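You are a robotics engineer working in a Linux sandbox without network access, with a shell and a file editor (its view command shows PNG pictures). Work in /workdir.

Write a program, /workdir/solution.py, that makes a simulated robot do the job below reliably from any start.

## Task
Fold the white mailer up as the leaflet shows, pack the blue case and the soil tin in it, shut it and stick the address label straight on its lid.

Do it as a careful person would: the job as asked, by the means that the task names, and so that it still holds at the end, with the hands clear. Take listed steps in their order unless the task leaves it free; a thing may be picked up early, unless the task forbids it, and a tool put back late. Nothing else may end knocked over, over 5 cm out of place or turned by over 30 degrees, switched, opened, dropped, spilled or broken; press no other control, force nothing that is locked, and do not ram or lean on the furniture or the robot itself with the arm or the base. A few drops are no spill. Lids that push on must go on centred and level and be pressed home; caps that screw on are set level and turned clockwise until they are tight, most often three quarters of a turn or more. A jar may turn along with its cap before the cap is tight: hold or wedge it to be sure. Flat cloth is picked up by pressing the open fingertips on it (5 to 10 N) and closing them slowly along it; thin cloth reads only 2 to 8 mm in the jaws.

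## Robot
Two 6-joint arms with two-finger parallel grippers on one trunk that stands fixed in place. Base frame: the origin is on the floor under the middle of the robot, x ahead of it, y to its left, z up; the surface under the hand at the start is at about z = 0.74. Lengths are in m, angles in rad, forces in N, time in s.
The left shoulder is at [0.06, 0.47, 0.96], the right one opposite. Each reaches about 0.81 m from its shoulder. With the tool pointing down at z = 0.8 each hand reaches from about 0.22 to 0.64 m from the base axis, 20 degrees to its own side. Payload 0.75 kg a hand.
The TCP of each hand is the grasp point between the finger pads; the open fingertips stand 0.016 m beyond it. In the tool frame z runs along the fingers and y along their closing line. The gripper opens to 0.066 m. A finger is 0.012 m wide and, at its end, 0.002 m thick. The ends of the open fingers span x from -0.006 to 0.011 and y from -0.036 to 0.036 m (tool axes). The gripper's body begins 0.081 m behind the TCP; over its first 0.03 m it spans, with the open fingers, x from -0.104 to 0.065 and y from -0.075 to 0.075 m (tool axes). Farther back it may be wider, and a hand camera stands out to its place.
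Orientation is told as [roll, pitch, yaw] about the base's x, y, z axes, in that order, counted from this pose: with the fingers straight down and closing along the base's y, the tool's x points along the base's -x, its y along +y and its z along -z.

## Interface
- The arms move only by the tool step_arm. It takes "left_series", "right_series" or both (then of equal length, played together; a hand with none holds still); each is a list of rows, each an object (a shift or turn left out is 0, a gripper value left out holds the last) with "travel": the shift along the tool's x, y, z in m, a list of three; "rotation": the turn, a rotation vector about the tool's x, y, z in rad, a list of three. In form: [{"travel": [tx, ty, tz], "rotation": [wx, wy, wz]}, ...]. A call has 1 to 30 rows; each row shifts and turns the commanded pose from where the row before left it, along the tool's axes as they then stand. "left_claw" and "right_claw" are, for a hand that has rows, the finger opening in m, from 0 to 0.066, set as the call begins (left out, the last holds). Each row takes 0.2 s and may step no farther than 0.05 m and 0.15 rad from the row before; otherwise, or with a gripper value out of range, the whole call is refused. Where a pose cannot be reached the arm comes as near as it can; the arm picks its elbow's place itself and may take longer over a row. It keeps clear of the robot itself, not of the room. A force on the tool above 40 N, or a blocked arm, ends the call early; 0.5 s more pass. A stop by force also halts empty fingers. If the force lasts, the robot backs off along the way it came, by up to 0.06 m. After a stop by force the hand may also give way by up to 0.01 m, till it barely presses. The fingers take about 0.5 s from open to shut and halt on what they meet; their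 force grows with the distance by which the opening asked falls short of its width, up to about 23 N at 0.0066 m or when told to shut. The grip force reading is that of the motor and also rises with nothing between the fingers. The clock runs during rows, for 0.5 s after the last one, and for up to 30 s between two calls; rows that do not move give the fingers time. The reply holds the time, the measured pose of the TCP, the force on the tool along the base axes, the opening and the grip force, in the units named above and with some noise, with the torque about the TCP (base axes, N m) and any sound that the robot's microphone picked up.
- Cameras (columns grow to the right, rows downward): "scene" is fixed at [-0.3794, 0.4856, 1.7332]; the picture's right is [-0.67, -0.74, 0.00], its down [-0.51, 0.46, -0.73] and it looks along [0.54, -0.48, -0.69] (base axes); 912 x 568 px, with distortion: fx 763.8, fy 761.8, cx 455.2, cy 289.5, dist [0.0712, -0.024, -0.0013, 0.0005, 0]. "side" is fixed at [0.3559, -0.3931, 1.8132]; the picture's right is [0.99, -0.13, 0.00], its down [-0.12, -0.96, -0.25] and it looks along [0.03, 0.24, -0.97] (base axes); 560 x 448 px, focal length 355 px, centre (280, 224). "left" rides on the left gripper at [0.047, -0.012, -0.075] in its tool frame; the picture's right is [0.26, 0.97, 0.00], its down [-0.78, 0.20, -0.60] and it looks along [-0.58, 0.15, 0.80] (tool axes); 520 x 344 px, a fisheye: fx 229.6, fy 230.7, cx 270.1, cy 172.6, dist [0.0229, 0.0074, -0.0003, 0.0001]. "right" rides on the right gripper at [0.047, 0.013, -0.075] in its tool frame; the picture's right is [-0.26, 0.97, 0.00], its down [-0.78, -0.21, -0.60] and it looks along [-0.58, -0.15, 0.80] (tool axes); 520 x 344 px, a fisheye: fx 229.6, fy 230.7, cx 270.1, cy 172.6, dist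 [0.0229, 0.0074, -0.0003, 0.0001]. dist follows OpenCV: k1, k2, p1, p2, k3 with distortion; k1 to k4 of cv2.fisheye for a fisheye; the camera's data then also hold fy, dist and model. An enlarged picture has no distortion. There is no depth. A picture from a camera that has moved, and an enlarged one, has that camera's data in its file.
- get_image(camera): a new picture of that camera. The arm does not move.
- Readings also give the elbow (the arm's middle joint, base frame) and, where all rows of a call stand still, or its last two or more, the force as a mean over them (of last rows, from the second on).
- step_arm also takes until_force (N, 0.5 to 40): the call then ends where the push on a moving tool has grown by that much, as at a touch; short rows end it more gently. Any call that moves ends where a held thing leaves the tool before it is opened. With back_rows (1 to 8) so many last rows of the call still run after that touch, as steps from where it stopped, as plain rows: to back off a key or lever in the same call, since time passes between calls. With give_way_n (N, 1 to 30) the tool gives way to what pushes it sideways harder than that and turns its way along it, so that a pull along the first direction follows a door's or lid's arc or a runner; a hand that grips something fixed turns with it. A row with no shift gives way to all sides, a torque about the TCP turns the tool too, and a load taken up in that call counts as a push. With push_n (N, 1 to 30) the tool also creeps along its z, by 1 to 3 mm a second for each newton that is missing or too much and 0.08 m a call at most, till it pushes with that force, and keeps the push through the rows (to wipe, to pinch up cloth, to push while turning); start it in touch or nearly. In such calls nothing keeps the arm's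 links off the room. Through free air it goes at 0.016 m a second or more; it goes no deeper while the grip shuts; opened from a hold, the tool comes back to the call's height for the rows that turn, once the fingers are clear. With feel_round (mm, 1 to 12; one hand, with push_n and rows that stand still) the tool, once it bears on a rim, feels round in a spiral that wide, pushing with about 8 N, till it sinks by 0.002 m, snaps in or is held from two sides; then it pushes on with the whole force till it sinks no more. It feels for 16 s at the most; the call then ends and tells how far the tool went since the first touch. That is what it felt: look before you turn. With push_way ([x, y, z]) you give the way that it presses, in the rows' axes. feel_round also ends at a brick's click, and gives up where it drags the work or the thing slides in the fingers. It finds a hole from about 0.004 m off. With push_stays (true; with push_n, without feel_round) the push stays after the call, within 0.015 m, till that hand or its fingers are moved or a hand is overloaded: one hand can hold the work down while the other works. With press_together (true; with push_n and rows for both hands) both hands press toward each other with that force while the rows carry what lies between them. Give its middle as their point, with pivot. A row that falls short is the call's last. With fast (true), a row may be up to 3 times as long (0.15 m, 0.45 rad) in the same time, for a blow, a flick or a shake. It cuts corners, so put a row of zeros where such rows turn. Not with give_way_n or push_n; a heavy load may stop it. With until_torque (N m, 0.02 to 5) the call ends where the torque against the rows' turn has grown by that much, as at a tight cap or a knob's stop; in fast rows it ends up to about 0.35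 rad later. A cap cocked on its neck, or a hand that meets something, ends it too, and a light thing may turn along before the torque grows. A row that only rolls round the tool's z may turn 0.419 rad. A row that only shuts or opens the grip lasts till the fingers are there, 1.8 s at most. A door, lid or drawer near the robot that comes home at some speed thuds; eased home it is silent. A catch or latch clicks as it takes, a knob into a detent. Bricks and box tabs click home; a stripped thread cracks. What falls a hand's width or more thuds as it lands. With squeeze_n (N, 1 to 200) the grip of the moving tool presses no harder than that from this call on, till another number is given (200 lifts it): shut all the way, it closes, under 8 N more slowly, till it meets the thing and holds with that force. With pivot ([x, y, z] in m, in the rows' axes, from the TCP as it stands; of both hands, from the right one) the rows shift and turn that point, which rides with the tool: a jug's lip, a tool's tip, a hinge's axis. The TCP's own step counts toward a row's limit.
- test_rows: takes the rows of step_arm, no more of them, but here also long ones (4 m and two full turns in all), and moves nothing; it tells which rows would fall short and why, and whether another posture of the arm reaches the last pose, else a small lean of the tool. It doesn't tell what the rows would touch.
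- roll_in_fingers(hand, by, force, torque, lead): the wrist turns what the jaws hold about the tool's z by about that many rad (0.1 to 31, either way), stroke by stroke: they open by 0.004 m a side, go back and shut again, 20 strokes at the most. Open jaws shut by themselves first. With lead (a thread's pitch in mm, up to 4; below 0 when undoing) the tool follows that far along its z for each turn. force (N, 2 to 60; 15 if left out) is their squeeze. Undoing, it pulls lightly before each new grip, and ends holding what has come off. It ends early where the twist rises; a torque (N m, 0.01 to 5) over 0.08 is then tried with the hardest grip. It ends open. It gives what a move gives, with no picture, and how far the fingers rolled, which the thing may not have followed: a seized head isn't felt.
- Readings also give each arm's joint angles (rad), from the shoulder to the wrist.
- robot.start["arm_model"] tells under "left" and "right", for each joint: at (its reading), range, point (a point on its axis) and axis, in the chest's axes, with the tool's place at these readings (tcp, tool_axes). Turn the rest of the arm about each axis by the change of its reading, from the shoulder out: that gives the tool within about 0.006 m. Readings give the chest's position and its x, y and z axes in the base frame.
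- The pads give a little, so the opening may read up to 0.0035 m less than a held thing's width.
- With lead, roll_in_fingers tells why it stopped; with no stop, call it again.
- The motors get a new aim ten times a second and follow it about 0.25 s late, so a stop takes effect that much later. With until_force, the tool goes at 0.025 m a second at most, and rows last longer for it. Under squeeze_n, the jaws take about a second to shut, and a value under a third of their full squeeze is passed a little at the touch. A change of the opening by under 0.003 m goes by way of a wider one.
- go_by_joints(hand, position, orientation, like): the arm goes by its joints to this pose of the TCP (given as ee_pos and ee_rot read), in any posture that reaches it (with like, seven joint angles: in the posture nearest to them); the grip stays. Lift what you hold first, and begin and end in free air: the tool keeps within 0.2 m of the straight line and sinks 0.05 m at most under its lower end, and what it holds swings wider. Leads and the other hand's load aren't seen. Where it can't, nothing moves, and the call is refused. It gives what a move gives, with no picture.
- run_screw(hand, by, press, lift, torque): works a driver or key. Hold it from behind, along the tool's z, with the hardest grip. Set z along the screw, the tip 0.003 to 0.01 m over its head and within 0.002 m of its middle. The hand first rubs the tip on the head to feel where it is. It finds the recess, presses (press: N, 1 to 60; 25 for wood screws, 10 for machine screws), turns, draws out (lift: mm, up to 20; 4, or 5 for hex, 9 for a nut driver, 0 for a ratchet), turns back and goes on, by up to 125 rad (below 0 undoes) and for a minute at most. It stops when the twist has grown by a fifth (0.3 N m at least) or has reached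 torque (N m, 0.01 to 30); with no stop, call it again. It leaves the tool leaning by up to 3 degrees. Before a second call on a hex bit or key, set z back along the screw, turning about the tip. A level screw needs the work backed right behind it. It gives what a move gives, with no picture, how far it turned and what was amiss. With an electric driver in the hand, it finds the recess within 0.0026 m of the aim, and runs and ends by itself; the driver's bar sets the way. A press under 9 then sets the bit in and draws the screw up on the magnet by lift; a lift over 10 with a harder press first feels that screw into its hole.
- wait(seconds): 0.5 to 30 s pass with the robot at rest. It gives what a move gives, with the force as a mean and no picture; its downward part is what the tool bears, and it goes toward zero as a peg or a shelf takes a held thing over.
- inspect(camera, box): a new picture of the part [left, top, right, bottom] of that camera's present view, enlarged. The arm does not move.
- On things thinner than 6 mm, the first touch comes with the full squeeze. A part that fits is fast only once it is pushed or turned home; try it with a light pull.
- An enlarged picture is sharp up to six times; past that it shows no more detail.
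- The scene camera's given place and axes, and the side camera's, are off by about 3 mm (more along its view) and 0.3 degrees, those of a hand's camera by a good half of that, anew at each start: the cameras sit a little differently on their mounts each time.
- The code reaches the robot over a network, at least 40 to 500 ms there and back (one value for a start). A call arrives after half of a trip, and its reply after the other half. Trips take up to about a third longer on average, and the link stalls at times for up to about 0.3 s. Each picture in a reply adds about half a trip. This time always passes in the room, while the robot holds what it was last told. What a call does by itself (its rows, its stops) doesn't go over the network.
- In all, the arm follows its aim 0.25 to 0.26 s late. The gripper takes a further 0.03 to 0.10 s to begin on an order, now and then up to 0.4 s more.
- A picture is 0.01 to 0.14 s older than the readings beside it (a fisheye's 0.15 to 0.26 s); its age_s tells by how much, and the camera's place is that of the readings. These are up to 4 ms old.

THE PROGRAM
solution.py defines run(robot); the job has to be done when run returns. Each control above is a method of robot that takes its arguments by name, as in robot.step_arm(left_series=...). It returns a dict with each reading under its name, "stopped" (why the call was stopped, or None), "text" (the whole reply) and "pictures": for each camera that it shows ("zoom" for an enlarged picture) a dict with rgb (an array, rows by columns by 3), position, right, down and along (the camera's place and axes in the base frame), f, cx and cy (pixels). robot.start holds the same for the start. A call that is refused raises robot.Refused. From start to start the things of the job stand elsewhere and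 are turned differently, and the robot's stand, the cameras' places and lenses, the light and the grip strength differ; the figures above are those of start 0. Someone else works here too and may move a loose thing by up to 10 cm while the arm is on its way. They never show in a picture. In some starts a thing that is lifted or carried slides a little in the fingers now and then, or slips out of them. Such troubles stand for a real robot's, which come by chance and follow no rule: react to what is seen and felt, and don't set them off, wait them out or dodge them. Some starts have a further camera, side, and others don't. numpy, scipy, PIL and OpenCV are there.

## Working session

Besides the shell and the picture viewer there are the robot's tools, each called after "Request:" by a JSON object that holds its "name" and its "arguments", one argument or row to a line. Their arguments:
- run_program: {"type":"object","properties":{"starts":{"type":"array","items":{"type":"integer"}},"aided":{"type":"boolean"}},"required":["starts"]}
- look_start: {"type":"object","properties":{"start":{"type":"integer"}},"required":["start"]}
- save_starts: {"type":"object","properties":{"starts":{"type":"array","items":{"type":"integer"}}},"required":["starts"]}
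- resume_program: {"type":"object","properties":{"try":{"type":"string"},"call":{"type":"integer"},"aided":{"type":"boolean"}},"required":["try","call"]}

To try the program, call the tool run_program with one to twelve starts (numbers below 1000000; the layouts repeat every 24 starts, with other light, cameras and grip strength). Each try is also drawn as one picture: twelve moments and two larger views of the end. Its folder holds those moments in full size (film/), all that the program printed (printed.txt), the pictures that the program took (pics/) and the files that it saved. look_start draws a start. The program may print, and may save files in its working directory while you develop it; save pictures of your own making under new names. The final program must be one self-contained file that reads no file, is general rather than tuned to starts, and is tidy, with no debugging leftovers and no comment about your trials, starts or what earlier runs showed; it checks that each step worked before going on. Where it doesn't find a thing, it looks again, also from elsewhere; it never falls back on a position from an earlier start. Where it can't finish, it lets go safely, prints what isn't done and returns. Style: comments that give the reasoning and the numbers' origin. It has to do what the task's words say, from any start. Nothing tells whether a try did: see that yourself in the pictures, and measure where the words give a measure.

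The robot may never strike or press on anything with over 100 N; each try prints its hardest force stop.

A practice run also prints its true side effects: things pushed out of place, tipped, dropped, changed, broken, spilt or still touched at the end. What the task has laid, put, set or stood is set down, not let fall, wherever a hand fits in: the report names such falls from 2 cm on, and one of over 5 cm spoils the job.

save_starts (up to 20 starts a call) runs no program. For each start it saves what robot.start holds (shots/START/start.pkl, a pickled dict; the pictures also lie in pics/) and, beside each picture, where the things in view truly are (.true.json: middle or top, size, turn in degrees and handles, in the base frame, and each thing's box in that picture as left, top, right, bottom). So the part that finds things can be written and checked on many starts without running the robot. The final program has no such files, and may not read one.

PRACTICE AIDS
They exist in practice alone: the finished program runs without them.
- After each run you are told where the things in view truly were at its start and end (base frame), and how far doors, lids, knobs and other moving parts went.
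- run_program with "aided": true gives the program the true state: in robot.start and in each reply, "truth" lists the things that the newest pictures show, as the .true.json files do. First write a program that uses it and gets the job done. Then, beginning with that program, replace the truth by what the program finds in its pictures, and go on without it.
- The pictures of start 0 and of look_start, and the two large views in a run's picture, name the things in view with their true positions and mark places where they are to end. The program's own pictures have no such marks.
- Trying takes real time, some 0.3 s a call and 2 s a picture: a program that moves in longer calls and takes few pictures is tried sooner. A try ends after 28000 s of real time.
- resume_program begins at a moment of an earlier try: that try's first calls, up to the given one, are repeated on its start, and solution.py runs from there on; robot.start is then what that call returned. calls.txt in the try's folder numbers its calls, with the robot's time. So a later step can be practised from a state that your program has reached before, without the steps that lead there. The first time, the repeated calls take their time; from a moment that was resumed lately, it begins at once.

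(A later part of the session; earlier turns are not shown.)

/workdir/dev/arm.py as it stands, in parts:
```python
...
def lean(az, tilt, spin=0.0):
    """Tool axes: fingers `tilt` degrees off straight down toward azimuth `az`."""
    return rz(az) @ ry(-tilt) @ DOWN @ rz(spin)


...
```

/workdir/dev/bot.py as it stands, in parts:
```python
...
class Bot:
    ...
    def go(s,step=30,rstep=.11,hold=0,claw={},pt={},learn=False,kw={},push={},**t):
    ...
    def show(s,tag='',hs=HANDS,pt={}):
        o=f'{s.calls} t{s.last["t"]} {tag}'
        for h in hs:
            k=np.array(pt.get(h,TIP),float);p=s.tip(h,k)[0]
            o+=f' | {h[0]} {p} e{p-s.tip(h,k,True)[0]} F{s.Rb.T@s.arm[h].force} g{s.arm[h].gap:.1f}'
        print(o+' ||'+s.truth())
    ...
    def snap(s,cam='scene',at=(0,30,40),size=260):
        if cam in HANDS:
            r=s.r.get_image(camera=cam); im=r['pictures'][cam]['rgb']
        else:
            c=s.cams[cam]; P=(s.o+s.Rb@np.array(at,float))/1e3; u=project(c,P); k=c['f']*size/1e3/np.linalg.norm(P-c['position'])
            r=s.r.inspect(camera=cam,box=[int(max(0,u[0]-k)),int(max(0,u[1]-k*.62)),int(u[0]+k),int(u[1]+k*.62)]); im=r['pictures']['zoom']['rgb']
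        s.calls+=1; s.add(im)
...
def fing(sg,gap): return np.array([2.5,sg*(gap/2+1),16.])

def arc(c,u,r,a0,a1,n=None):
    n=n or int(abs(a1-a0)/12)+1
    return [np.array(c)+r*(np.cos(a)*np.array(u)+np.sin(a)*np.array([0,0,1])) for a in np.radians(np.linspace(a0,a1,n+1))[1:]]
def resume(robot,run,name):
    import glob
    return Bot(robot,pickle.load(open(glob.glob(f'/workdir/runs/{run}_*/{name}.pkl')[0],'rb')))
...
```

Request:
{"name": "resume_program", "arguments": {
  "try": "013_start14",
  "call": 3,
  "aided": true
}}

```text
start 14: the program ran to its end; ended at 51 s after 31 calls; force stops 0; side effects: post box is still touched; post box back is still touched; picture: runs/016_start14/film.png
truly, at the start (base frame, m): white mailer middle [0.324, 0.005, 0.741], turned -89.0 degrees; blue case middle [0.468, -0.297, 0.757], turned 19.0 degrees; white mailer inside top [0.328, 0.005, 0.743], turned -89.0 degrees; soil tin middle [0.494, -0.37, 0.757], turned 19.0 degrees; address label middle [0.312, 0.359, 0.815], turned -76.0 degrees; white mailer left outer wall middle [0.322, 0.127, 0.741], turned to -0.0 degrees (shut 90.0, open 0.0); white mailer left back ear middle [0.409, 0.122, 0.741], turned to 0.0 degrees (shut 90.0, open 0.0); white mailer back wall middle [0.412, 0.006, 0.741], turned to -0.0 degrees (shut 90.0, open 0.0); white mailer left wall top middle [0.322, 0.16, 0.741], turned to 0.0 degrees (shut 90.0, open 0.0); white mailer left front ear middle [0.235, 0.12, 0.741], turned to -0.0 degrees (shut 90.0, open 0.0); white mailer front wall middle [0.236, 0.003, 0.741], turned to 0.0 degrees (shut 90.0, open 0.0); white mailer left inner wall middle [0.321, 0.191, 0.741], turned to 0.0 degrees (shut 90.0, open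 0.0); white mailer left lid wing middle [0.498, 0.111, 0.741], turned to 0.0 degrees (shut 90.0, open 0.0); white mailer lid middle [0.498, 0.007, 0.741], turned to -0.0 degrees (shut 90.0, open 0.0); white mailer right outer wall middle [0.325, -0.118, 0.741], turned to -0.0 degrees (shut 90.0, open 0.0); white mailer right back ear middle [0.412, -0.11, 0.741], turned to 0.0 degrees (shut 90.0, open 0.0)
truly, at the end (base frame, m): white mailer middle [0.325, 0.004, 0.741], turned -89.0 degrees; blue case middle [0.468, -0.297, 0.757], turned 19.0 degrees; white mailer inside top [0.329, 0.004, 0.743], turned -89.0 degrees; soil tin middle [0.494, -0.37, 0.757], turned 19.0 degrees; address label middle [0.312, 0.359, 0.815], turned -76.0 degrees; white mailer right back ear middle [0.413, -0.111, 0.742], turned to 0.0 degrees (shut 90.0, open 0.0); white mailer back wall middle [0.413, 0.005, 0.741], turned to 0.0 degrees (shut 90.0, open 0.0); white mailer right outer wall middle [0.326, -0.119, 0.741], turned to 0.0 degrees (shut 90.0, open 0.0); white mailer left outer wall middle [0.323, 0.126, 0.741], turned to 0.0 degrees (shut 90.0, open 0.0); white mailer right wall top middle [0.327, -0.151, 0.741], turned to -0.0 degrees (shut 90.0, open 0.0); white mailer right lid wing middle [0.502, -0.097, 0.742], turned to 0.0 degrees (shut 90.0, open 0.0); white mailer left back ear middle [0.409, 0.121, 0.742], turned to 0.0 degrees (shut 90.0, open 0.0); white mailer right inner wall middle [0.328, -0.183, 0.741], turned to -0.0 degrees (shut 90.0, open 0.0); white mailer front wall middle [0.237, 0.002, 0.742], turned to 0.0 degrees (shut 90.0, open 0.0); white mailer left wall top middle [0.322, 0.159, 0.742], turned to -0.0 degrees (shut 90.0, open 0.0); white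 mailer left front ear middle [0.236, 0.118, 0.742], turned to 0.0 degrees (shut 90.0, open 0.0)
truly, parts that move: white mailer left outer wall turns from 90 (shut) to 0 (open) degrees: -0 at the start, -0 to -0 on the way, 0 at the end; white mailer left back ear turns from 90 (shut) to 0 (open) degrees: 0 at the start, 0 to 0 on the way, 0 at the end; white mailer back wall turns from 90 (shut) to 0 (open) degrees: -0 at the start, -0 to -0 on the way, 0 at the end; white mailer left wall top turns from 90 (shut) to 0 (open) degrees: 0 at the start, 0 to 0 on the way, -0 at the end; white mailer left front ear turns from 90 (shut) to 0 (open) degrees: -0 at the start, -0 to -0 on the way, 0 at the end; white mailer front wall turns from 90 (shut) to 0 (open) degrees: 0 at the start, 0 to 0 on the way, 0 at the end; white mailer left inner wall turns from 90 (shut) to 0 (open) degrees: 0 at the start, 0 to 0 on the way, 0 at the end; white mailer left lid wing turns from 90 (shut) to 0 (open) degrees: 0 at the start, 0 to 0 on the way, 0 at the end
6 t10.3 35 4 4 | r [146.6  85.7   3.5] e[-0.4  0.7  2.2] F[ 7.6 -4.9  5.9] g66.0 || box[ 1. -0.  1.] yaw-89 tilt0
7 t11.5 up | r [136.   78.3  12.7] e[-10.   -6.7  -0.3] F[ 0.7 -0.8 -2.4] g66.0 || box[ 1. -0.  1.] yaw-89 tilt0
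8 t12.6 off | r [159.2  85.8  39.4] e[-0.8  0.8 -0.6] F[-0.9  1.  -1.5] g66.0 || box[ 1. -0.  1.] yaw-89 tilt0
11 t17.6 10 4 4 | r [146.7  83.8   1.5] e[-0.3 -1.2  0.2] F[ 8.1 -3.6  1.5] g66.0 || box[ 1. -0.  1.] yaw-89 tilt0
12 t18.9 up | r [146.2  83.6   8.6] e[ 0.2 -1.4 -4.4] F[ 5.1  1.  -2. ] g66.0 || box[ 1. -0.  1.] yaw-89 tilt0 RBE=7.5
13 t19.9 off | r [161.6  89.2  37.7] e[ 1.6  4.2 -2.3] F[-1.4  2.6 -0.7] g66.0 || box[ 1. -0.  1.] yaw-89 tilt0
16 t24.6 10 4 15 | r [146.8  82.5   1.2] e[-0.2 -2.5 -0.1] F[ 7.9 -3.5  2.5] g66.0 || box[ 1. -0.  1.] yaw-89 tilt0
17 t25.4 up | r [146.4  82.3   7.1] e[ 0.4 -2.7 -5.9] F[ 5.   1.1 -2.3] g66.0 || box[ 1. -0.  1.] yaw-89 tilt0 RBE=6.4
18 t26.4 off | r [160.8  86.   36.4] e[ 0.8  1.  -3.6] F[-1.7  0.8 -1. ] g66.0 || box[ 1. -0.  1.] yaw-89 tilt0
21 t31.5 35 8 4 | r [128.7  77.9   6.9] e[-18.3  -7.1   5.6] F[ 1.5 -2.6  1. ] g66.0 || box[ 1. -0.  1.] yaw-89 tilt0
22 t32.8 up | r [127.2  75.6  16.9] e[-18.8  -9.4   3.9] F[-1.5  3.1 -2.7] g66.0 || box[ 1. -0.  1.] yaw-89 tilt0
23 t33.8 off | r [160.9  89.5  40.4] e[0.9 4.5 0.4] F[-1.8  1.6 -2.4] g66.0 || box[ 1. -0.  1.] yaw-89 tilt0
26 t38.9 10 8 4 | r [125.9  72.8   6. ] e[-21.1 -12.2   4.7] F[ 3.6 -1.8  1.1] g66.0 || box[ 1. -0.  1.] yaw-89 tilt0
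27 t40.3 up | r [128.7  69.1   7.7] e[-17.3 -15.9  -5.3] F[ 1.1 -0.  -7.1] g66.0 || box[ 1. -0.  1.] yaw-89 tilt0
28 t41.3 off | r [162.7  86.9  37.1] e[ 2.7  1.9 -2.9] F[-0.2  0.2 -2. ] g66.0 || box[1. 1. 1.] yaw-89 tilt0
31 t46.8 45 4 15 | r [139.   82.5   4.2] e[-8.  -2.5  2.9] F[ 2.  -2.6  1.8] g66.0 || box[1. 1. 1.] yaw-89 tilt0
32 t47.6 up | r [139.2  81.8  14. ] e[-6.8 -3.2  1. ] F[-1.1  2.1 -1.8] g66.0 || box[1. 1. 1.] yaw-89 tilt0
33 t48.7 off | r [161.6  84.5  38.2] e[ 1.6 -0.5 -1.8] F[-1.4  1.8 -2.2] g66.0 || box[1. 1. 1.] yaw-89 tilt0
```

```bash
cd /workdir; ls; ls dev runs; cat solution.py
```

```text
dev
pics
runs
shots
snap.png
solution.py
start0
dev:
__pycache__
arm.py
bot.py
fit0.py
kin0.py
klog.txt
lib0.py
util.py

runs:
003_start4
004_start0
005_start14
006_start14
007_start14
008_start14
009_start14
010_start14
011_start14
012_start14
013_start14
014_start14
015_start14
016_start14
from sys import path; path.insert(0,'/workdir/dev')
from bot import *
def run(robot):
    b=resume(robot,'013','s1'); R=['right']
    b.go(left=(-28,31,4.8),push={'left':(0,0,-12)},hold=2)
    for tilt,F,st in((35,4,4),(10,4,4),(10,4,15),(35,8,4),(10,8,4),(45,4,15)):
        RR=lean(180,tilt,90)
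        lo=fing(1 if RR[2,1]<0 else -1,66); pt={'right':lo}
        b.go(right=[((153,85,12),RR),(151,85,2)],claw={'right':66},pt=pt,step=8,push={'right':(0,0,0)})
        b.go(right=(147,85,1.3),pt=pt,step=2,push={'right':(-F,0,-1)},hold=1); b.show(f'{tilt} {F} {st}',R,pt)
        b.go(right=(146,85,13),pt=pt,step=st,push={'right':(-F,0,0)}); b.show('up',R,pt)
        e=[t['now'] for t in b.last['truth'] if t['name'].endswith('right back ear')][0]
        b.go(right=[(160,85,14),(160,85,40)],pt=pt,push={'right':(0,0,0)}); b.show('off',R,pt)
        b.go(right=[(138,85,45),(138,85,4),(138,85,14)],pt=pt,step=15)
```

```bash
cd /workdir; cat dev/arm.py; cat dev/bot.py
```

```text
import numpy as np
from scipy.spatial.transform import Rotation

HANDS = ("left", "right")
DOWN = np.diag([-1.0, 1.0, -1.0])      # tool axes at roll = pitch = yaw = 0
JOINTS = [0, 1, 3, 4, 5, 6]            # the third reading belongs to no joint
TIP = np.array([2.5, 0.0, 16.0])       # middle of the fingertips in the tool frame, mm


def turn(w):
    """Rotation matrix of a rotation vector."""
    a = float(np.sqrt(w[0] * w[0] + w[1] * w[1] + w[2] * w[2]))
    if a < 1e-12:
        return np.eye(3)
    K = np.array([[0, -w[2], w[1]], [w[2], 0, -w[0]], [-w[1], w[0], 0]]) / a
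    return np.eye(3) + np.sin(a) * K + (1 - np.cos(a)) * K @ K


def rotvec(R):
    return Rotation.from_matrix(R).as_rotvec()


def rx(deg): return turn([np.radians(deg), 0, 0])
def ry(deg): return turn([0, np.radians(deg), 0])
def rz(deg): return turn([0, 0, np.radians(deg)])


def lean(az, tilt, spin=0.0):
    """Tool axes: fingers `tilt` degrees off straight down toward azimuth `az`."""
    return rz(az) @ ry(-tilt) @ DOWN @ rz(spin)


class Arm:
    """Kinematics of one arm in mm, with its joint offsets and its friction."""

    def __init__(self, start, hand):
        m = start["arm_model"][hand]
        chest = 1e3 * np.array(start["chest position"])
        self.hand = hand
        self.at = np.array(m["at"])[JOINTS]
        self.range = np.array(m["range"])[JOINTS]
        self.axis = np.array(m["axis"])[JOINTS]
        self.axis /= np.linalg.norm(self.axis, axis=1)[:, None]
        self.point = 1e3 * np.array(m["point"])[JOINTS] + chest
        self.tcp = 1e3 * np.array(m["tcp"]) + chest
        U, _, V = np.linalg.svd(np.array(m["tool_axes"]).T)
        self.axes = U @ V
        self.offset = np.zeros(6)
        self.lag_up = -np.array([6, 10, 7, 4, 3, 4]) * 1e-3
        self.lag_down = np.array([6, 11, 12, 4, 3, 4]) * 1e-3
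        self.read(start)
        self.aim = self.told
        self.lead = np.zeros(6)
        self.goal = self.q.copy()
        self.claw = self.gap

    def fk(self, q, jacobian=False):
        R, t, axes, points = np.eye(3), np.zeros(3), [], []
        for a, c, d in zip(self.axis, self.point, q - self.at):
            Q = turn(a * d)
            axes.append(R @ a)
            points.append(R @ c + t)
            t, R = t + R @ (c - Q @ c), R @ Q
        p, R = R @ self.tcp + t, R @ self.axes
        if not jacobian:
            return p, R
        axes = np.array(axes)
        return p, R, np.r_[np.cross(axes, p - np.array(points)).T, 200 * axes.T]

    def ik(self, p, R, q):
        """Joints near q for a pose, and by how many mm they miss it."""
        q = np.array(q, float)
        for _ in range(40):
            p1, R1, J = self.fk(q, True)
            e = np.r_[p - p1, 200 * rotvec(R @ R1.T)]
            if np.abs(e).max() < 0.01:
                break
            step = np.linalg.solve(J.T @ J + 4 * np.eye(6), J.T @ e)
            q += step * min(1.0, 0.3 / np.abs(step).max())
            q = np.clip(q, self.range[:, 0] + 0.01, self.range[:, 1] - 0.01)
        return q, float(np.linalg.norm(e))

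    def read(self, reply):
        h = self.hand
        self.told = (1e3 * np.array(reply[h + "_ee_pos"]),
                     Rotation.from_euler("xyz", reply[h + "_ee_rot"]).as_matrix() @ DOWN)
        self.q = self.ik(*self.told, np.array(reply[h + "_joint angles"])[JOINTS])[0]
        self.gap = 1e3 * reply[h + "_finger_gap"]
        self.force = np.array(reply[h + "_wrist_force"])

    def pose(self):
        return self.fk(self.q + self.offset)

    def wanted(self):
        return self.fk(self.goal + self.offset)
import sys; sys.path.insert(0,'/workdir/dev')
from arm import *
import pickle, time, cv2
from util import project
np.set_printoptions(suppress=True,linewidth=200,precision=1)
STIFF=np.array([80,200,190,20,100,50.])
class Bot:
    def __init__(s,robot,state=None):
        s.r=robot; s.last=robot.start; s.calls=0
        if state:
            s.__dict__.update(state)
            for a in s.arm.values(): a.read(robot.start)
        else:
            s.arm={h:Arm(robot.start,h) for h in HANDS}
            s.cams={k:{a:b for a,b in v.items() if a!='rgb'} for k,v in robot.start['pictures'].items()}
            s.o=np.zeros(3); s.Rb=np.eye(3)
        s.pics=[]; s.st0=pickle.load(open('/workdir/shots/14/start.pkl','rb'))
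    def save(s,name):
        pickle.dump({k:v for k,v in s.__dict__.items() if k not in('r','pics','last','st0')},open(name+'.pkl','wb')); print('saved',name,'at call',s.calls)
    def frame(s,x,y,yaw): s.o=np.array([x,y,740.]); s.Rb=rz(yaw)
    def tip(s,h,pt=TIP,wanted=False):
        p,R=s.arm[h].wanted() if wanted else s.arm[h].pose()
        return s.Rb.T@(p+R@pt-s.o),s.Rb.T@R
    def line(s,h,keys,pt,step,rstep):
        p,R=s.tip(h,pt,True); out=[]
        for k in keys:
            q,Q=(k if isinstance(k,tuple) and len(k)==2 else (k,R)); q=np.array(q,float)
            w=rotvec(R.T@Q); n=max(1,int(np.ceil(max(np.linalg.norm(q-p)/step,np.linalg.norm(w)/rstep)-1e-6)))
            out+=[(p+(q-p)*i/n,R@turn(w*i/n)) for i in range(1,n+1)]; p,R=q,Q
        return out
    def go(s,step=30,rstep=.11,hold=0,claw={},pt={},learn=False,kw={},push={},**t):
        for h,F in push.items(): s.arm[h].push=s.Rb@np.array(F,float)
        paths={}
        for h,keys in t.items():
            if not isinstance(keys,list): keys=[keys]
            k=np.array(pt.get(h,TIP),float)
            paths[h]=[(s.o+s.Rb@(p-R@k),s.Rb@R) for p,R in s.line(h,keys,k,step,rstep)]
        n=max(len(v) for v in paths.values())
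        Q={}
        for h,v in paths.items():
            a=s.arm[h]; q=a.goal+a.offset; L=[q]
            for p,R in v:
                q,miss=a.ik(p,R,q); L.append(q)
                if miss>1: print('MISS',h,round(miss),s.Rb.T@(p-s.o))
            L=np.array(L)-a.offset
            u=np.linspace(0,len(v),n+1)[1:]
            L=np.array([np.interp(u,np.arange(len(L)),L[:,j]) for j in range(6)]).T
            Q[h]=np.r_[L,[L[-1]]*hold] if hold else L
        s.play(Q,claw,learn,kw)
    def play(s,Q,claw={},learn=False,kw={}):
        rows={};info={}
        for h,L in Q.items():
            a=s.arm[h]; at=a.q.copy(); lead=a.lead.copy(); aims=[]; way=np.zeros(6)
            for q in L:
                d=q-at; up=d>7e-4; dn=d<-7e-4
                lead=np.where(up,-a.lag_up,np.where(dn,-a.lag_down,lead))
                way=np.where(up,np.maximum(way,0)+d,np.where(dn,np.minimum(way,0)+d,way))
                at=np.where(up|dn,q,at); aims.append(a.fk(q+lead+a.fk(q,True)[2][:3].T@getattr(a,'push',np.zeros(3))/1e3/STIFF))
            rows[h]=aims; a.lead=lead; a.goal=L[-1].copy(); info[h]=way
        # split rows that are too long
        cur={h:s.arm[h].aim for h in Q}; out={h:[] for h in Q}
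        for i in range(len(next(iter(rows.values())))):
            m=1
            for h in Q:
                p,R=cur[h];q,T=rows[h][i]; m=max(m,int(np.ceil(max(np.linalg.norm(q-p)/49,np.linalg.norm(rotvec(R.T@T))/.148))))
            for h in Q:
                p,R=cur[h];q,T=rows[h][i]; w=rotvec(R.T@T)/m
                for k in range(m):
                    out[h].append({'travel':((R@turn(w*k)).T@(q-p)/m/1e3).tolist(),'rotation':w.tolist()})
                cur[h]=rows[h][i]
        n=len(next(iter(out.values())))
        for i in range(0,n,30):
            args=dict(kw)
            for h in Q:
                args[h+'_series']=out[h][i:i+30]
                if h in claw: args[h+'_claw']=claw[h]/1e3; s.arm[h].claw=claw[h]
            s.last=s.r.step_arm(**args); s.calls+=1
            for a in s.arm.values(): a.read(s.last)
            if s.last['stopped']:
                print('STOP',s.last['stopped'])
                for h in Q: a=s.arm[h]; a.aim=a.told; a.goal=a.q.copy(); a.lead[:]=0
                if 'until_force' not in kw: s.show('stopped'); raise SystemExit
                return
            for l in s.last['text'].split('\n'):
                if not l.startswith(('t:','left_','right_','chest','left joints','right joints')): print('   >>',l)
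                if 'out of reach' in l: s.show('short'); raise SystemExit
        for h in Q:
            a=s.arm[h]; a.aim=cur[h]
            if learn:
                e=a.q-(a.goal+a.lead); w=info[h]
                a.lag_up=np.where(w>.01,.5*a.lag_up+.5*e,a.lag_up); a.lag_down=np.where(w<-.01,.5*a.lag_down+.5*e,a.lag_down)
    def show(s,tag='',hs=HANDS,pt={}):
        o=f'{s.calls} t{s.last["t"]} {tag}'
        for h in hs:
            k=np.array(pt.get(h,TIP),float);p=s.tip(h,k)[0]
            o+=f' | {h[0]} {p} e{p-s.tip(h,k,True)[0]} F{s.Rb.T@s.arm[h].force} g{s.arm[h].gap:.1f}'
        print(o+' ||'+s.truth())
    def truth(s):
        o=''
        for t in s.last.get('truth',[]):
            n=t['name']
            if n=='white mailer':
                o+=f' box{s.Rb.T@(1e3*np.array(t["centre"])-s.o)} yaw{t["yaw"]:.0f} tilt{t["tilt"]}'
            elif 'now' in t and abs(t['now'])>.5: o+=' '+''.join(w[0] for w in n.split()[2:]).upper()+f'={t["now"]:.1f}'
        return o
    def snap(s,cam='scene',at=(0,30,40),size=260):
        if cam in HANDS:
            r=s.r.get_image(camera=cam); im=r['pictures'][cam]['rgb']
        else:
            c=s.cams[cam]; P=(s.o+s.Rb@np.array(at,float))/1e3; u=project(c,P); k=c['f']*size/1e3/np.linalg.norm(P-c['position'])
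            r=s.r.inspect(camera=cam,box=[int(max(0,u[0]-k)),int(max(0,u[1]-k*.62)),int(u[0]+k),int(u[1]+k*.62)]); im=r['pictures']['zoom']['rgb']
        s.calls+=1; s.add(im)
    def add(s,im):
        im=cv2.resize(im,(512,322),interpolation=cv2.INTER_AREA).copy(); cv2.putText(im,str(s.calls),(3,14),0,.5,(255,255,0)); s.pics.append(im)
        P=s.pics+[np.zeros_like(im)]*(-len(s.pics)%3)
        cv2.imwrite('/workdir/snap.png',np.vstack([np.hstack(P[i:i+3]) for i in range(0,len(P),3)])[...,::-1])
def start14(robot):
    b=Bot(robot); b.frame(324,5,-89.2)
    b.arm['left'].offset=np.radians([1.04,.9,-1.23,-3.68,1.57,-2.31]); b.arm['right'].offset=np.radians([-1.16,-.34,.47,3.25,-.28,.74])
    return b
def fing(sg,gap): return np.array([2.5,sg*(gap/2+1),16.])

def arc(c,u,r,a0,a1,n=None):
    n=n or int(abs(a1-a0)/12)+1
    return [np.array(c)+r*(np.cos(a)*np.array(u)+np.sin(a)*np.array([0,0,1])) for a in np.radians(np.linspace(a0,a1,n+1))[1:]]
def resume(robot,run,name):
    import glob
    return Bot(robot,pickle.load(open(glob.glob(f'/workdir/runs/{run}_*/{name}.pkl')[0],'rb')))
def handzoom(b,h,pt,half=45):
    c=b.cams[h]; a=b.arm[h]; p,R=Arm(b.st0,h).told
    u=project(c,(p+R@pt)/1e3)
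    r=b.r.inspect(camera=h,box=[int(u[0]-half),int(u[1]-half),int(u[0]+half),int(u[1]+half)]); b.calls+=1
    b.add(r['pictures']['zoom']['rgb'][100:420])
```

View /workdir/start0/pics/000_scene.png

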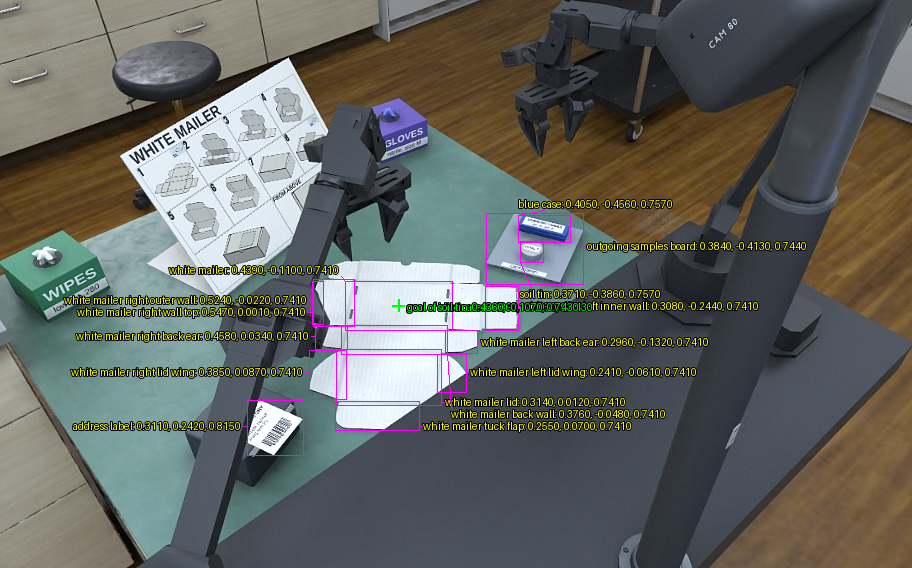

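```bash
cd /workdir; cat dev/util.py dev/fit0.py dev/kin0.py; ls shots/14 shots/14/pics; cat shots/14/pics/*scene*.true.json | head -c 5000
```

```text
import json, numpy as np, cv2
from PIL import Image
def load(path):
    path=path[:-4] if path.endswith('.png') else path
    c=json.load(open(path+'.json'))
    for k in ('position','right','down','along','dist'):
        if k in c: c[k]=np.array(c[k],float)
    c['rgb']=np.array(Image.open(path+'.png').convert('RGB'))
    return c
def project(c,P):
    P=np.asarray(P,float)-c['position']
    x=P@c['right'];y=P@c['down'];z=P@c['along']
    f=c['f'];fy=c.get('fy',f);m=c.get('model')
    if m=='fisheye':
        r=np.hypot(x,y)+1e-12;th=np.arctan2(r,z);k=c['dist']
        td=th*(1+k[0]*th**2+k[1]*th**4+k[2]*th**6+k[3]*th**8)
        u=x/r*td;v=y/r*td
    else:
        u=x/z;v=y/z
        if m=='radial':
            k1,k2,p1,p2,k3=c['dist'];r2=u*u+v*v;g=1+k1*r2+k2*r2**2+k3*r2**3
            u,v=u*g+2*p1*u*v+p2*(r2+2*u*u),v*g+p1*(r2+2*v*v)+2*p2*u*v
    return np.stack([f*u+c['cx'],fy*v+c['cy']],-1)
def rectify(c,o,ex,ey,xr,yr,res):
    xs=np.arange(xr[0],xr[1],res);ys=np.arange(yr[1],yr[0],-res)
    X,Y=np.meshgrid(xs,ys)
    P=np.asarray(o)+X[...,None]*np.asarray(ex)+Y[...,None]*np.asarray(ey)
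    uv=project(c,P).astype(np.float32)
    return cv2.remap(c['rgb'],uv[...,0],uv[...,1],cv2.INTER_LINEAR)
import sys; sys.path.insert(0,'/workdir/dev')
from util import *
from lib0 import *
from scipy.optimize import least_squares
from scipy.ndimage import map_coordinates
HALF=[(0,284.5),(56.5,284.5),(65,282.8),(72,278),(76.8,271),(78.5,262.5),(78.5,233),(83.5,233),(83.5,225.5),(132.5,208.5),(132.5,168.5),(127,159),(121,149),(114,140),(107,132),(99,126),(92,122),(83.5,120),None,
 (91.5,115.3),(121,113.5),(146.3,99.3),(146.3,66),None,(153.3,60.8),(153.3,57),(216,53.8),(216,43),None,(216,19),(216,-19),None,(216,-43),(216,-53.8),(153.3,-57),(153.3,-60.8),None,
 (146.3,-66),(146.3,-99.3),(121,-113.5),(91.5,-115.3),None,(91.5,-117.3),(11,-117.3)]
def samples(step=6):
    P=[];N=[]
    for sg in(1,-1):
        for a,b in zip(HALF,HALF[1:]):
            if a is None or b is None: continue
            a=np.array(a,float);b=np.array(b,float);L=np.linalg.norm(b-a)
            if L<7: continue
            t=(b-a)/L;n=np.array([-t[1],t[0]]);k=max(1,int(L/step))
            for i in range(k):
                q=a+(b-a)*(i+.5)/k;P.append([sg*q[0],q[1],0]);N.append([sg*n[0],n[1],0])
    return np.array(P)/1e3,np.array(N,float)
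def moved(c,x):
    d=dict(c);Q=expm(x[3:]);d['position']=c['position']+x[:3]
    for k in('right','down','along'): d[k]=Q@c[k]
    return d
def fitcam(c,o,yaw,draw=None):
    P,N=samples();Rz=expm([0,0,yaw]);P=P@Rz.T+o;N=N@Rz.T
    rgb=c['rgb'].astype(np.float32);W=cv2.GaussianBlur(rgb[...,0],(0,0),.7)
    x=np.zeros(6)
    for rng in(25,14,8,4,3):
        d=moved(c,x);u=project(d,P);n=project(d,P+N*1e-3)-u
        T=np.c_[-N[:,1],N[:,0],N[:,2]];t=project(d,P+T*1e-3)-u;t/=np.linalg.norm(t,axis=1)[:,None]
        m=np.c_[t[:,1],-t[:,0]];m*=np.sign((m*n).sum(1))[:,None]
        s=np.arange(-rng-4,rng+4.01,.25);q=u[:,None]+s[None,:,None]*m[:,None]
        prof=map_coordinates(W,[q[...,1],q[...,0]],order=1,cval=np.nan)
        g=prof[:,:-8]-prof[:,8:];g=np.nan_to_num(g);g[:,:12]=0;g[:,-12:]=0
        i=g.argmax(1);e=u+s[i+4][:,None]*m;out=e+4*m
        col=np.stack([map_coordinates(rgb[...,k],[out[:,1],out[:,0]],order=1) for k in range(3)],1)
        ok=(g.max(1)>25)&(col[:,1]>col[:,0]*1.08)&(col[:,1]>45)&((P-d['position'])@d['along']>0.01)
        f=lambda x:((project(moved(c,x),P[ok])-e[ok])*m[ok]).sum(1)
        r=least_squares(lambda x:np.r_[f(x),x[:3]/.03,x[3:]/.15],x,loss='cauchy',f_scale=max(.5,rng/6),x_scale=[.01]*3+[.03]*3);x=r.x
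    res=f(x)
    if draw:
        im=cv2.resize(c['rgb'],None,fx=2,fy=2)
        for a in project(c,P): cv2.circle(im,tuple((a*2+.5).astype(int).tolist()),1,(0,0,255),-1)
        for a,k in zip(project(moved(c,x),P),ok): cv2.circle(im,tuple((a*2+.5).astype(int).tolist()),2,(255,0,0) if k else (255,255,0),-1)
        Image.fromarray(im).save(draw)
    return x,ok.sum(),np.median(abs(res))
if __name__=='__main__':
    st,log=pickle.load(open(sys.argv[1],'rb'));o=[float(sys.argv[2]),float(sys.argv[3]),.743];yaw=np.radians(float(sys.argv[4]))
    out=[]
    for k,e in enumerate(log):
        h=e['h'];c=e['img']['pictures'][h]
        x,n,r=fitcam(c,o,yaw,f'/tmp/f{k}.png')
        p=np.array(e['img'][h+'_ee_pos'] if h+'_ee_pos' in e['img'] else e['last'][h+'_ee_pos'])
        dt=x[:3]+(expm(x[3:])-np.eye(3))@(p-c['position'])
        R=rpy2R(e['last'][h+'_ee_rot'])
        print(k,h,n,round(r,2),'dTCP',np.round(dt*1e3,1),'drot',np.round(np.degrees(x[3:]),1),'in tool',np.round(R.T@dt*1e3,1),np.round(np.degrees(R.T@x[3:]),1))
        out.append((h,e['last'][h+'_joint angles'],p,R,dt,x[3:],n,r))
    pickle.dump((st['arm_model'],out),open(sys.argv[1].replace('log','fit'),'wb'))
import sys; sys.path.insert(0,'/workdir/dev')
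from lib0 import *
from scipy.optimize import least_squares
J=[0,1,3,4,5,6]
def fk(m,q,full=False):
    R=np.eye(3);t=np.zeros(3);ax=[];pt=[]
    for j,qq in zip(J,q):
        a=np.array(m['axis'][j]);a/=np.linalg.norm(a);c=np.array(m['point'][j]);Q=expm(a*(qq-m['at'][j]))
        ax.append(R@a);pt.append(R@c+t+[0,0,.96])
        t=t+R@(c-Q@c);R=R@Q
    U,_,V=np.linalg.svd(np.array(m['tool_axes']).T)
    out=R@np.array(m['tcp'])+t+[0,0,.96],R@U@V
    return out+(np.array(ax),np.array(pt)) if full else out
if __name__=='__main__':
    M,out=pickle.load(open(sys.argv[1],'rb'))
    np.set_printoptions(suppress=True,linewidth=200)
    for h in('left','right'):
        D=[e for e in out if e[0]==h and e[6]>70];m=M[h]
        print('fk err',np.round([np.abs(fk(m,np.array(e[1])[J])[0]-e[2]).max()*1e3 for e in D],1))
        for mode in(0,1,2,3):
            def f(x):
                r=[]
                for _,q,p,R,dt,dw,n,_ in D:
                    q=np.array(q)[J];p0,R0_,ax,pt=fk(m,q,True)
                    d=x[:6].copy()
                    if mode>=2:
                        g=np.array([0,0,-1.]);com=[(pt[2],.6),(pt[4],.5),((p0+pt[4])/2,.8)]
                        tq=np.array([sum(w*np.cross(c-pt[j],g)@ax[j] for c,w in com[max(0,min(j-1,2)):]) for j in range(6)])
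                        d+=x[12:18]*tq
                    p1,R1=fk(m,q+d)
                    if mode>=1: p1=p1+R1@x[6:9];R1=R1@expm(x[9:12])
                    if mode>=3: p1=p1+x[18:21]
                    r.append(np.r_[(p1-p0-dt)*1e3,np.degrees(rv(R1@R0_.T)-dw)*3])
                return np.array(r)
            x=least_squares(lambda x:np.r_[f(x).ravel(),x[:6],x[6:9]*300,x[9:12]*200,x[12:18]*5,x[18:]*100],np.zeros(21)).x
            r=f(x);print(h,mode,'off',np.round(np.degrees(x[:6]),2),'tool',np.round(x[6:9]*1e3,1),np.round(np.degrees(x[9:12]),2),'sag',np.round(x[12:18],3),np.round(x[18:]*1e3,1),'rms',np.round(r.std(0)/[1,1,1,3,3,3],2))
        print(np.round(r/[1,1,1,3,3,3],1))
shots/14:
pics
start.pkl

shots/14/pics:
000_left.json
000_left.png
000_left.true.json
000_right.json
000_right.png
000_right.true.json
000_scene.json
000_scene.png
000_scene.true.json
000_side.json
000_side.png
000_side.true.json
{"time_s": 0.0, "things": [{"name": "white mailer", "centre": [0.324, 0.005, 0.741], "size": [0.186, 0.118, 0.003], "yaw": -89.0, "tilt": 0, "foot_top_z": [0.74, 0.743], "box": [375, 319, 510, 443]}, {"name": "blue case", "centre": [0.468, -0.297, 0.757], "size": [0.1, 0.034, 0.018], "yaw": 19.0, "tilt": 0, "foot_top_z": [0.748, 0.766], "box": [642, 434, 682, 508]}, {"name": "white mailer inside", "top": [0.328, 0.005, 0.743], "size": [0.142, 0.091], "yaw": -89.0}, {"name": "soil tin", "centre": [0.494, -0.37, 0.757], "size": [0.044, 0.044, 0.018], "yaw": 19.0, "tilt": 0, "foot_top_z": [0.748, 0.766], "box": [692, 483, 730, 520]}, {"name": "address label", "centre": [0.312, 0.359, 0.815], "size": [0.07, 0.085, 0.0], "yaw": -76.0, "tilt": 0, "foot_top_z": [0.814, 0.816], "box": [280, 191, 346, 239]}, {"name": "white mailer left outer wall", "centre": [0.322, 0.127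, 0.741], "moves": "turns", "axis": [1.0, 0.01, 0.0], "pivot": [0.322, 0.098, 0.741], "now": -0.0, "shut_open": [90.0, 0.0], "box": [355, 296, 436, 356]}, {"name": "white mailer left back ear", "centre": [0.409, 0.122, 0.741], "handles": [[0.405, 0.143, 0.741]], "moves": "turns", "axis": [1.0, 0.01, 0.0], "pivot": [0.411, 0.096, 0.741], "now": 0.0, "shut_open": [90.0, 0.0], "box": [421, 288, 464, 319]}, {"name": "white mailer back wall", "centre": [0.412, 0.006, 0.741], "moves": "turns", "axis": [0.01, -1.0, 0.0], "pivot": [0.383, 0.006, 0.741], "now": -0.0, "shut_open": [90.0, 0.0], "box": [437, 303, 537, 398]}, {"name": "white mailer left wall top", "centre": [0.322, 0.16, 0.741], "moves": "turns", "axis": [1.0, 0.01, 0.0], "pivot": [0.322, 0.156, 0.741], "now": 0.0, "shut_open": [90.0, 0.0], "box": [355, 295, 414, 330]}, {"name": "white mailer left front ear", "centre": [0.235, 0.12, 0.741], "handles": [[0.239, 0.14, 0.741]], "moves": "turns", "axis": [1.0, 0.01, 0.0], "pivot": [0.234, 0.093, 0.741], "now": -0.0, "shut_open": [90.0, 0.0], "box": [337, 337, 375, 376]}, {"name": "white mailer front wall", "centre": [0.236, 0.003, 0.741], "moves": "turns", "axis": [-0.01, 1.0, 0.0], "pivot": [0.265, 0.004, 0.741], "now": 0.0, "shut_open": [90.0, 0.0], "box": [344, 357, 446, 465]}, {"name": "white mailer left inner wall", "centre": [0.321, 0.191, 0.741], "handles": [[0.321, 0.212, 0.741]], "moves": "turns", "axis": [1.0, 0.01, 0.0], "pivot": [0.321, 0.163, 0.741], "now": 0.0, "shut_open": [90.0, 0.0], "box": [338, 276, 412, 329]}, {"name": "white mailer left lid wing", "centre": [0.498, 0.111, 0.741], "handles": [[0.51, 0.13, 0.741]], "moves": "turns", "axis": [1.0, 0.01, 0.0], "pivot": [0.495, 0.089, 0.741], "now": 0.0, "shut_open": [90.0, 0.0], "box": [466, 263, 517, 306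]}, {"name": "white mailer lid", "centre": [0.498, 0.007, 0.741], "moves": "turns", "axis": [0.01, -1.0, 0.0], "pivot": [0.441, 0.006, 0.741], "now": -0.0, "shut_open": [90.0, 0.0], "box": [469, 274, 588, 374]}, {"name": "white mailer right outer wall", "centre": [0.325, -0.118, 0.741], "moves": "turns", "axis": [-1.0, -0.01, 0.0], "pivot": [0.325, -0.089, 0.741], "now": -0.0, "shut_open": [90.0, 0.0], "box": [447, 399, 537, 475]}, {"name": "white mailer right back ear", "centre": [0.412, -0.11, 0.741], "handles": [[0.408, -0.131, 0.741]], "moves": "turns", "axis": [-1.0, -0.01, 0.0], "pivot": [0.414, -0.084, 0.741], "now": 0.0, "shut_open": [90.0, 0.0], "box": [510, 378, 553, 421]}]}
```

```bash
cd /workdir; cat > solution.py <<'E'
from sys import path; path.insert(0,'/workdir/dev')
from bot import *
def run(robot):
    b=resume(robot,'013','s1'); R=['right']
    b.go(left=(-28,31,4.8),push={'left':(0,0,-12)},hold=2)
    RR=lean(180,10,90)
    lo=fing(1 if RR[2,1]<0 else -1,66); pt={'right':lo}
    b.go(right=[((153,85,12),RR),(151,85,2)],claw={'right':66},pt=pt,step=8,push={'right':(0,0,0)})
    b.go(right=(147,85,1.3),pt=pt,step=2,push={'right':(-4,0,-1)},hold=1); b.show('in',R,pt)
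    c=(91,85,1.5);u=(1,0,0)
    b.go(right=arc(c,u,56,0,25),pt=pt,step=8,push={'right':(-4,0,0)}); b.show('25',R,pt)
    b.go(right=arc(c,u,55,25,45),pt=pt,step=8,push={'right':(-3,0,-1)}); b.show('45',R,pt)
    b.go(right=arc(c,u,48,45,60),pt=pt,step=8,push={'right':(0,0,0)}); b.show('60',R,pt)
    b.go(right=arc(c,u,48,60,20),pt=pt,step=12); b.show('back',R,pt)
    b.go(right=arc(c,u,48,20,90),pt=pt,step=12); b.show('90',R,pt)
    b.go(right=arc(c,u,48,90,30),pt=pt,step=12); b.show('back',R,pt)
    b.go(right=arc(c,u,48,30,120),pt=pt,step=12); b.show('120',R,pt)
    b.go(right=arc(c,u,48,120,50),pt=pt,step=12); b.show('back',R,pt)
    b.go(right=arc(c,u,48,50,150),pt=pt,step=12); b.show('150',R,pt)
    b.go(right=arc(c,u,48,150,85),pt=pt,step=12); b.show('back',R,pt)
    b.go(right=(100,85,100),pt=pt,hold=10); b.show('off',R,pt)
    b.snap()
E
```

```text
(no output)
```

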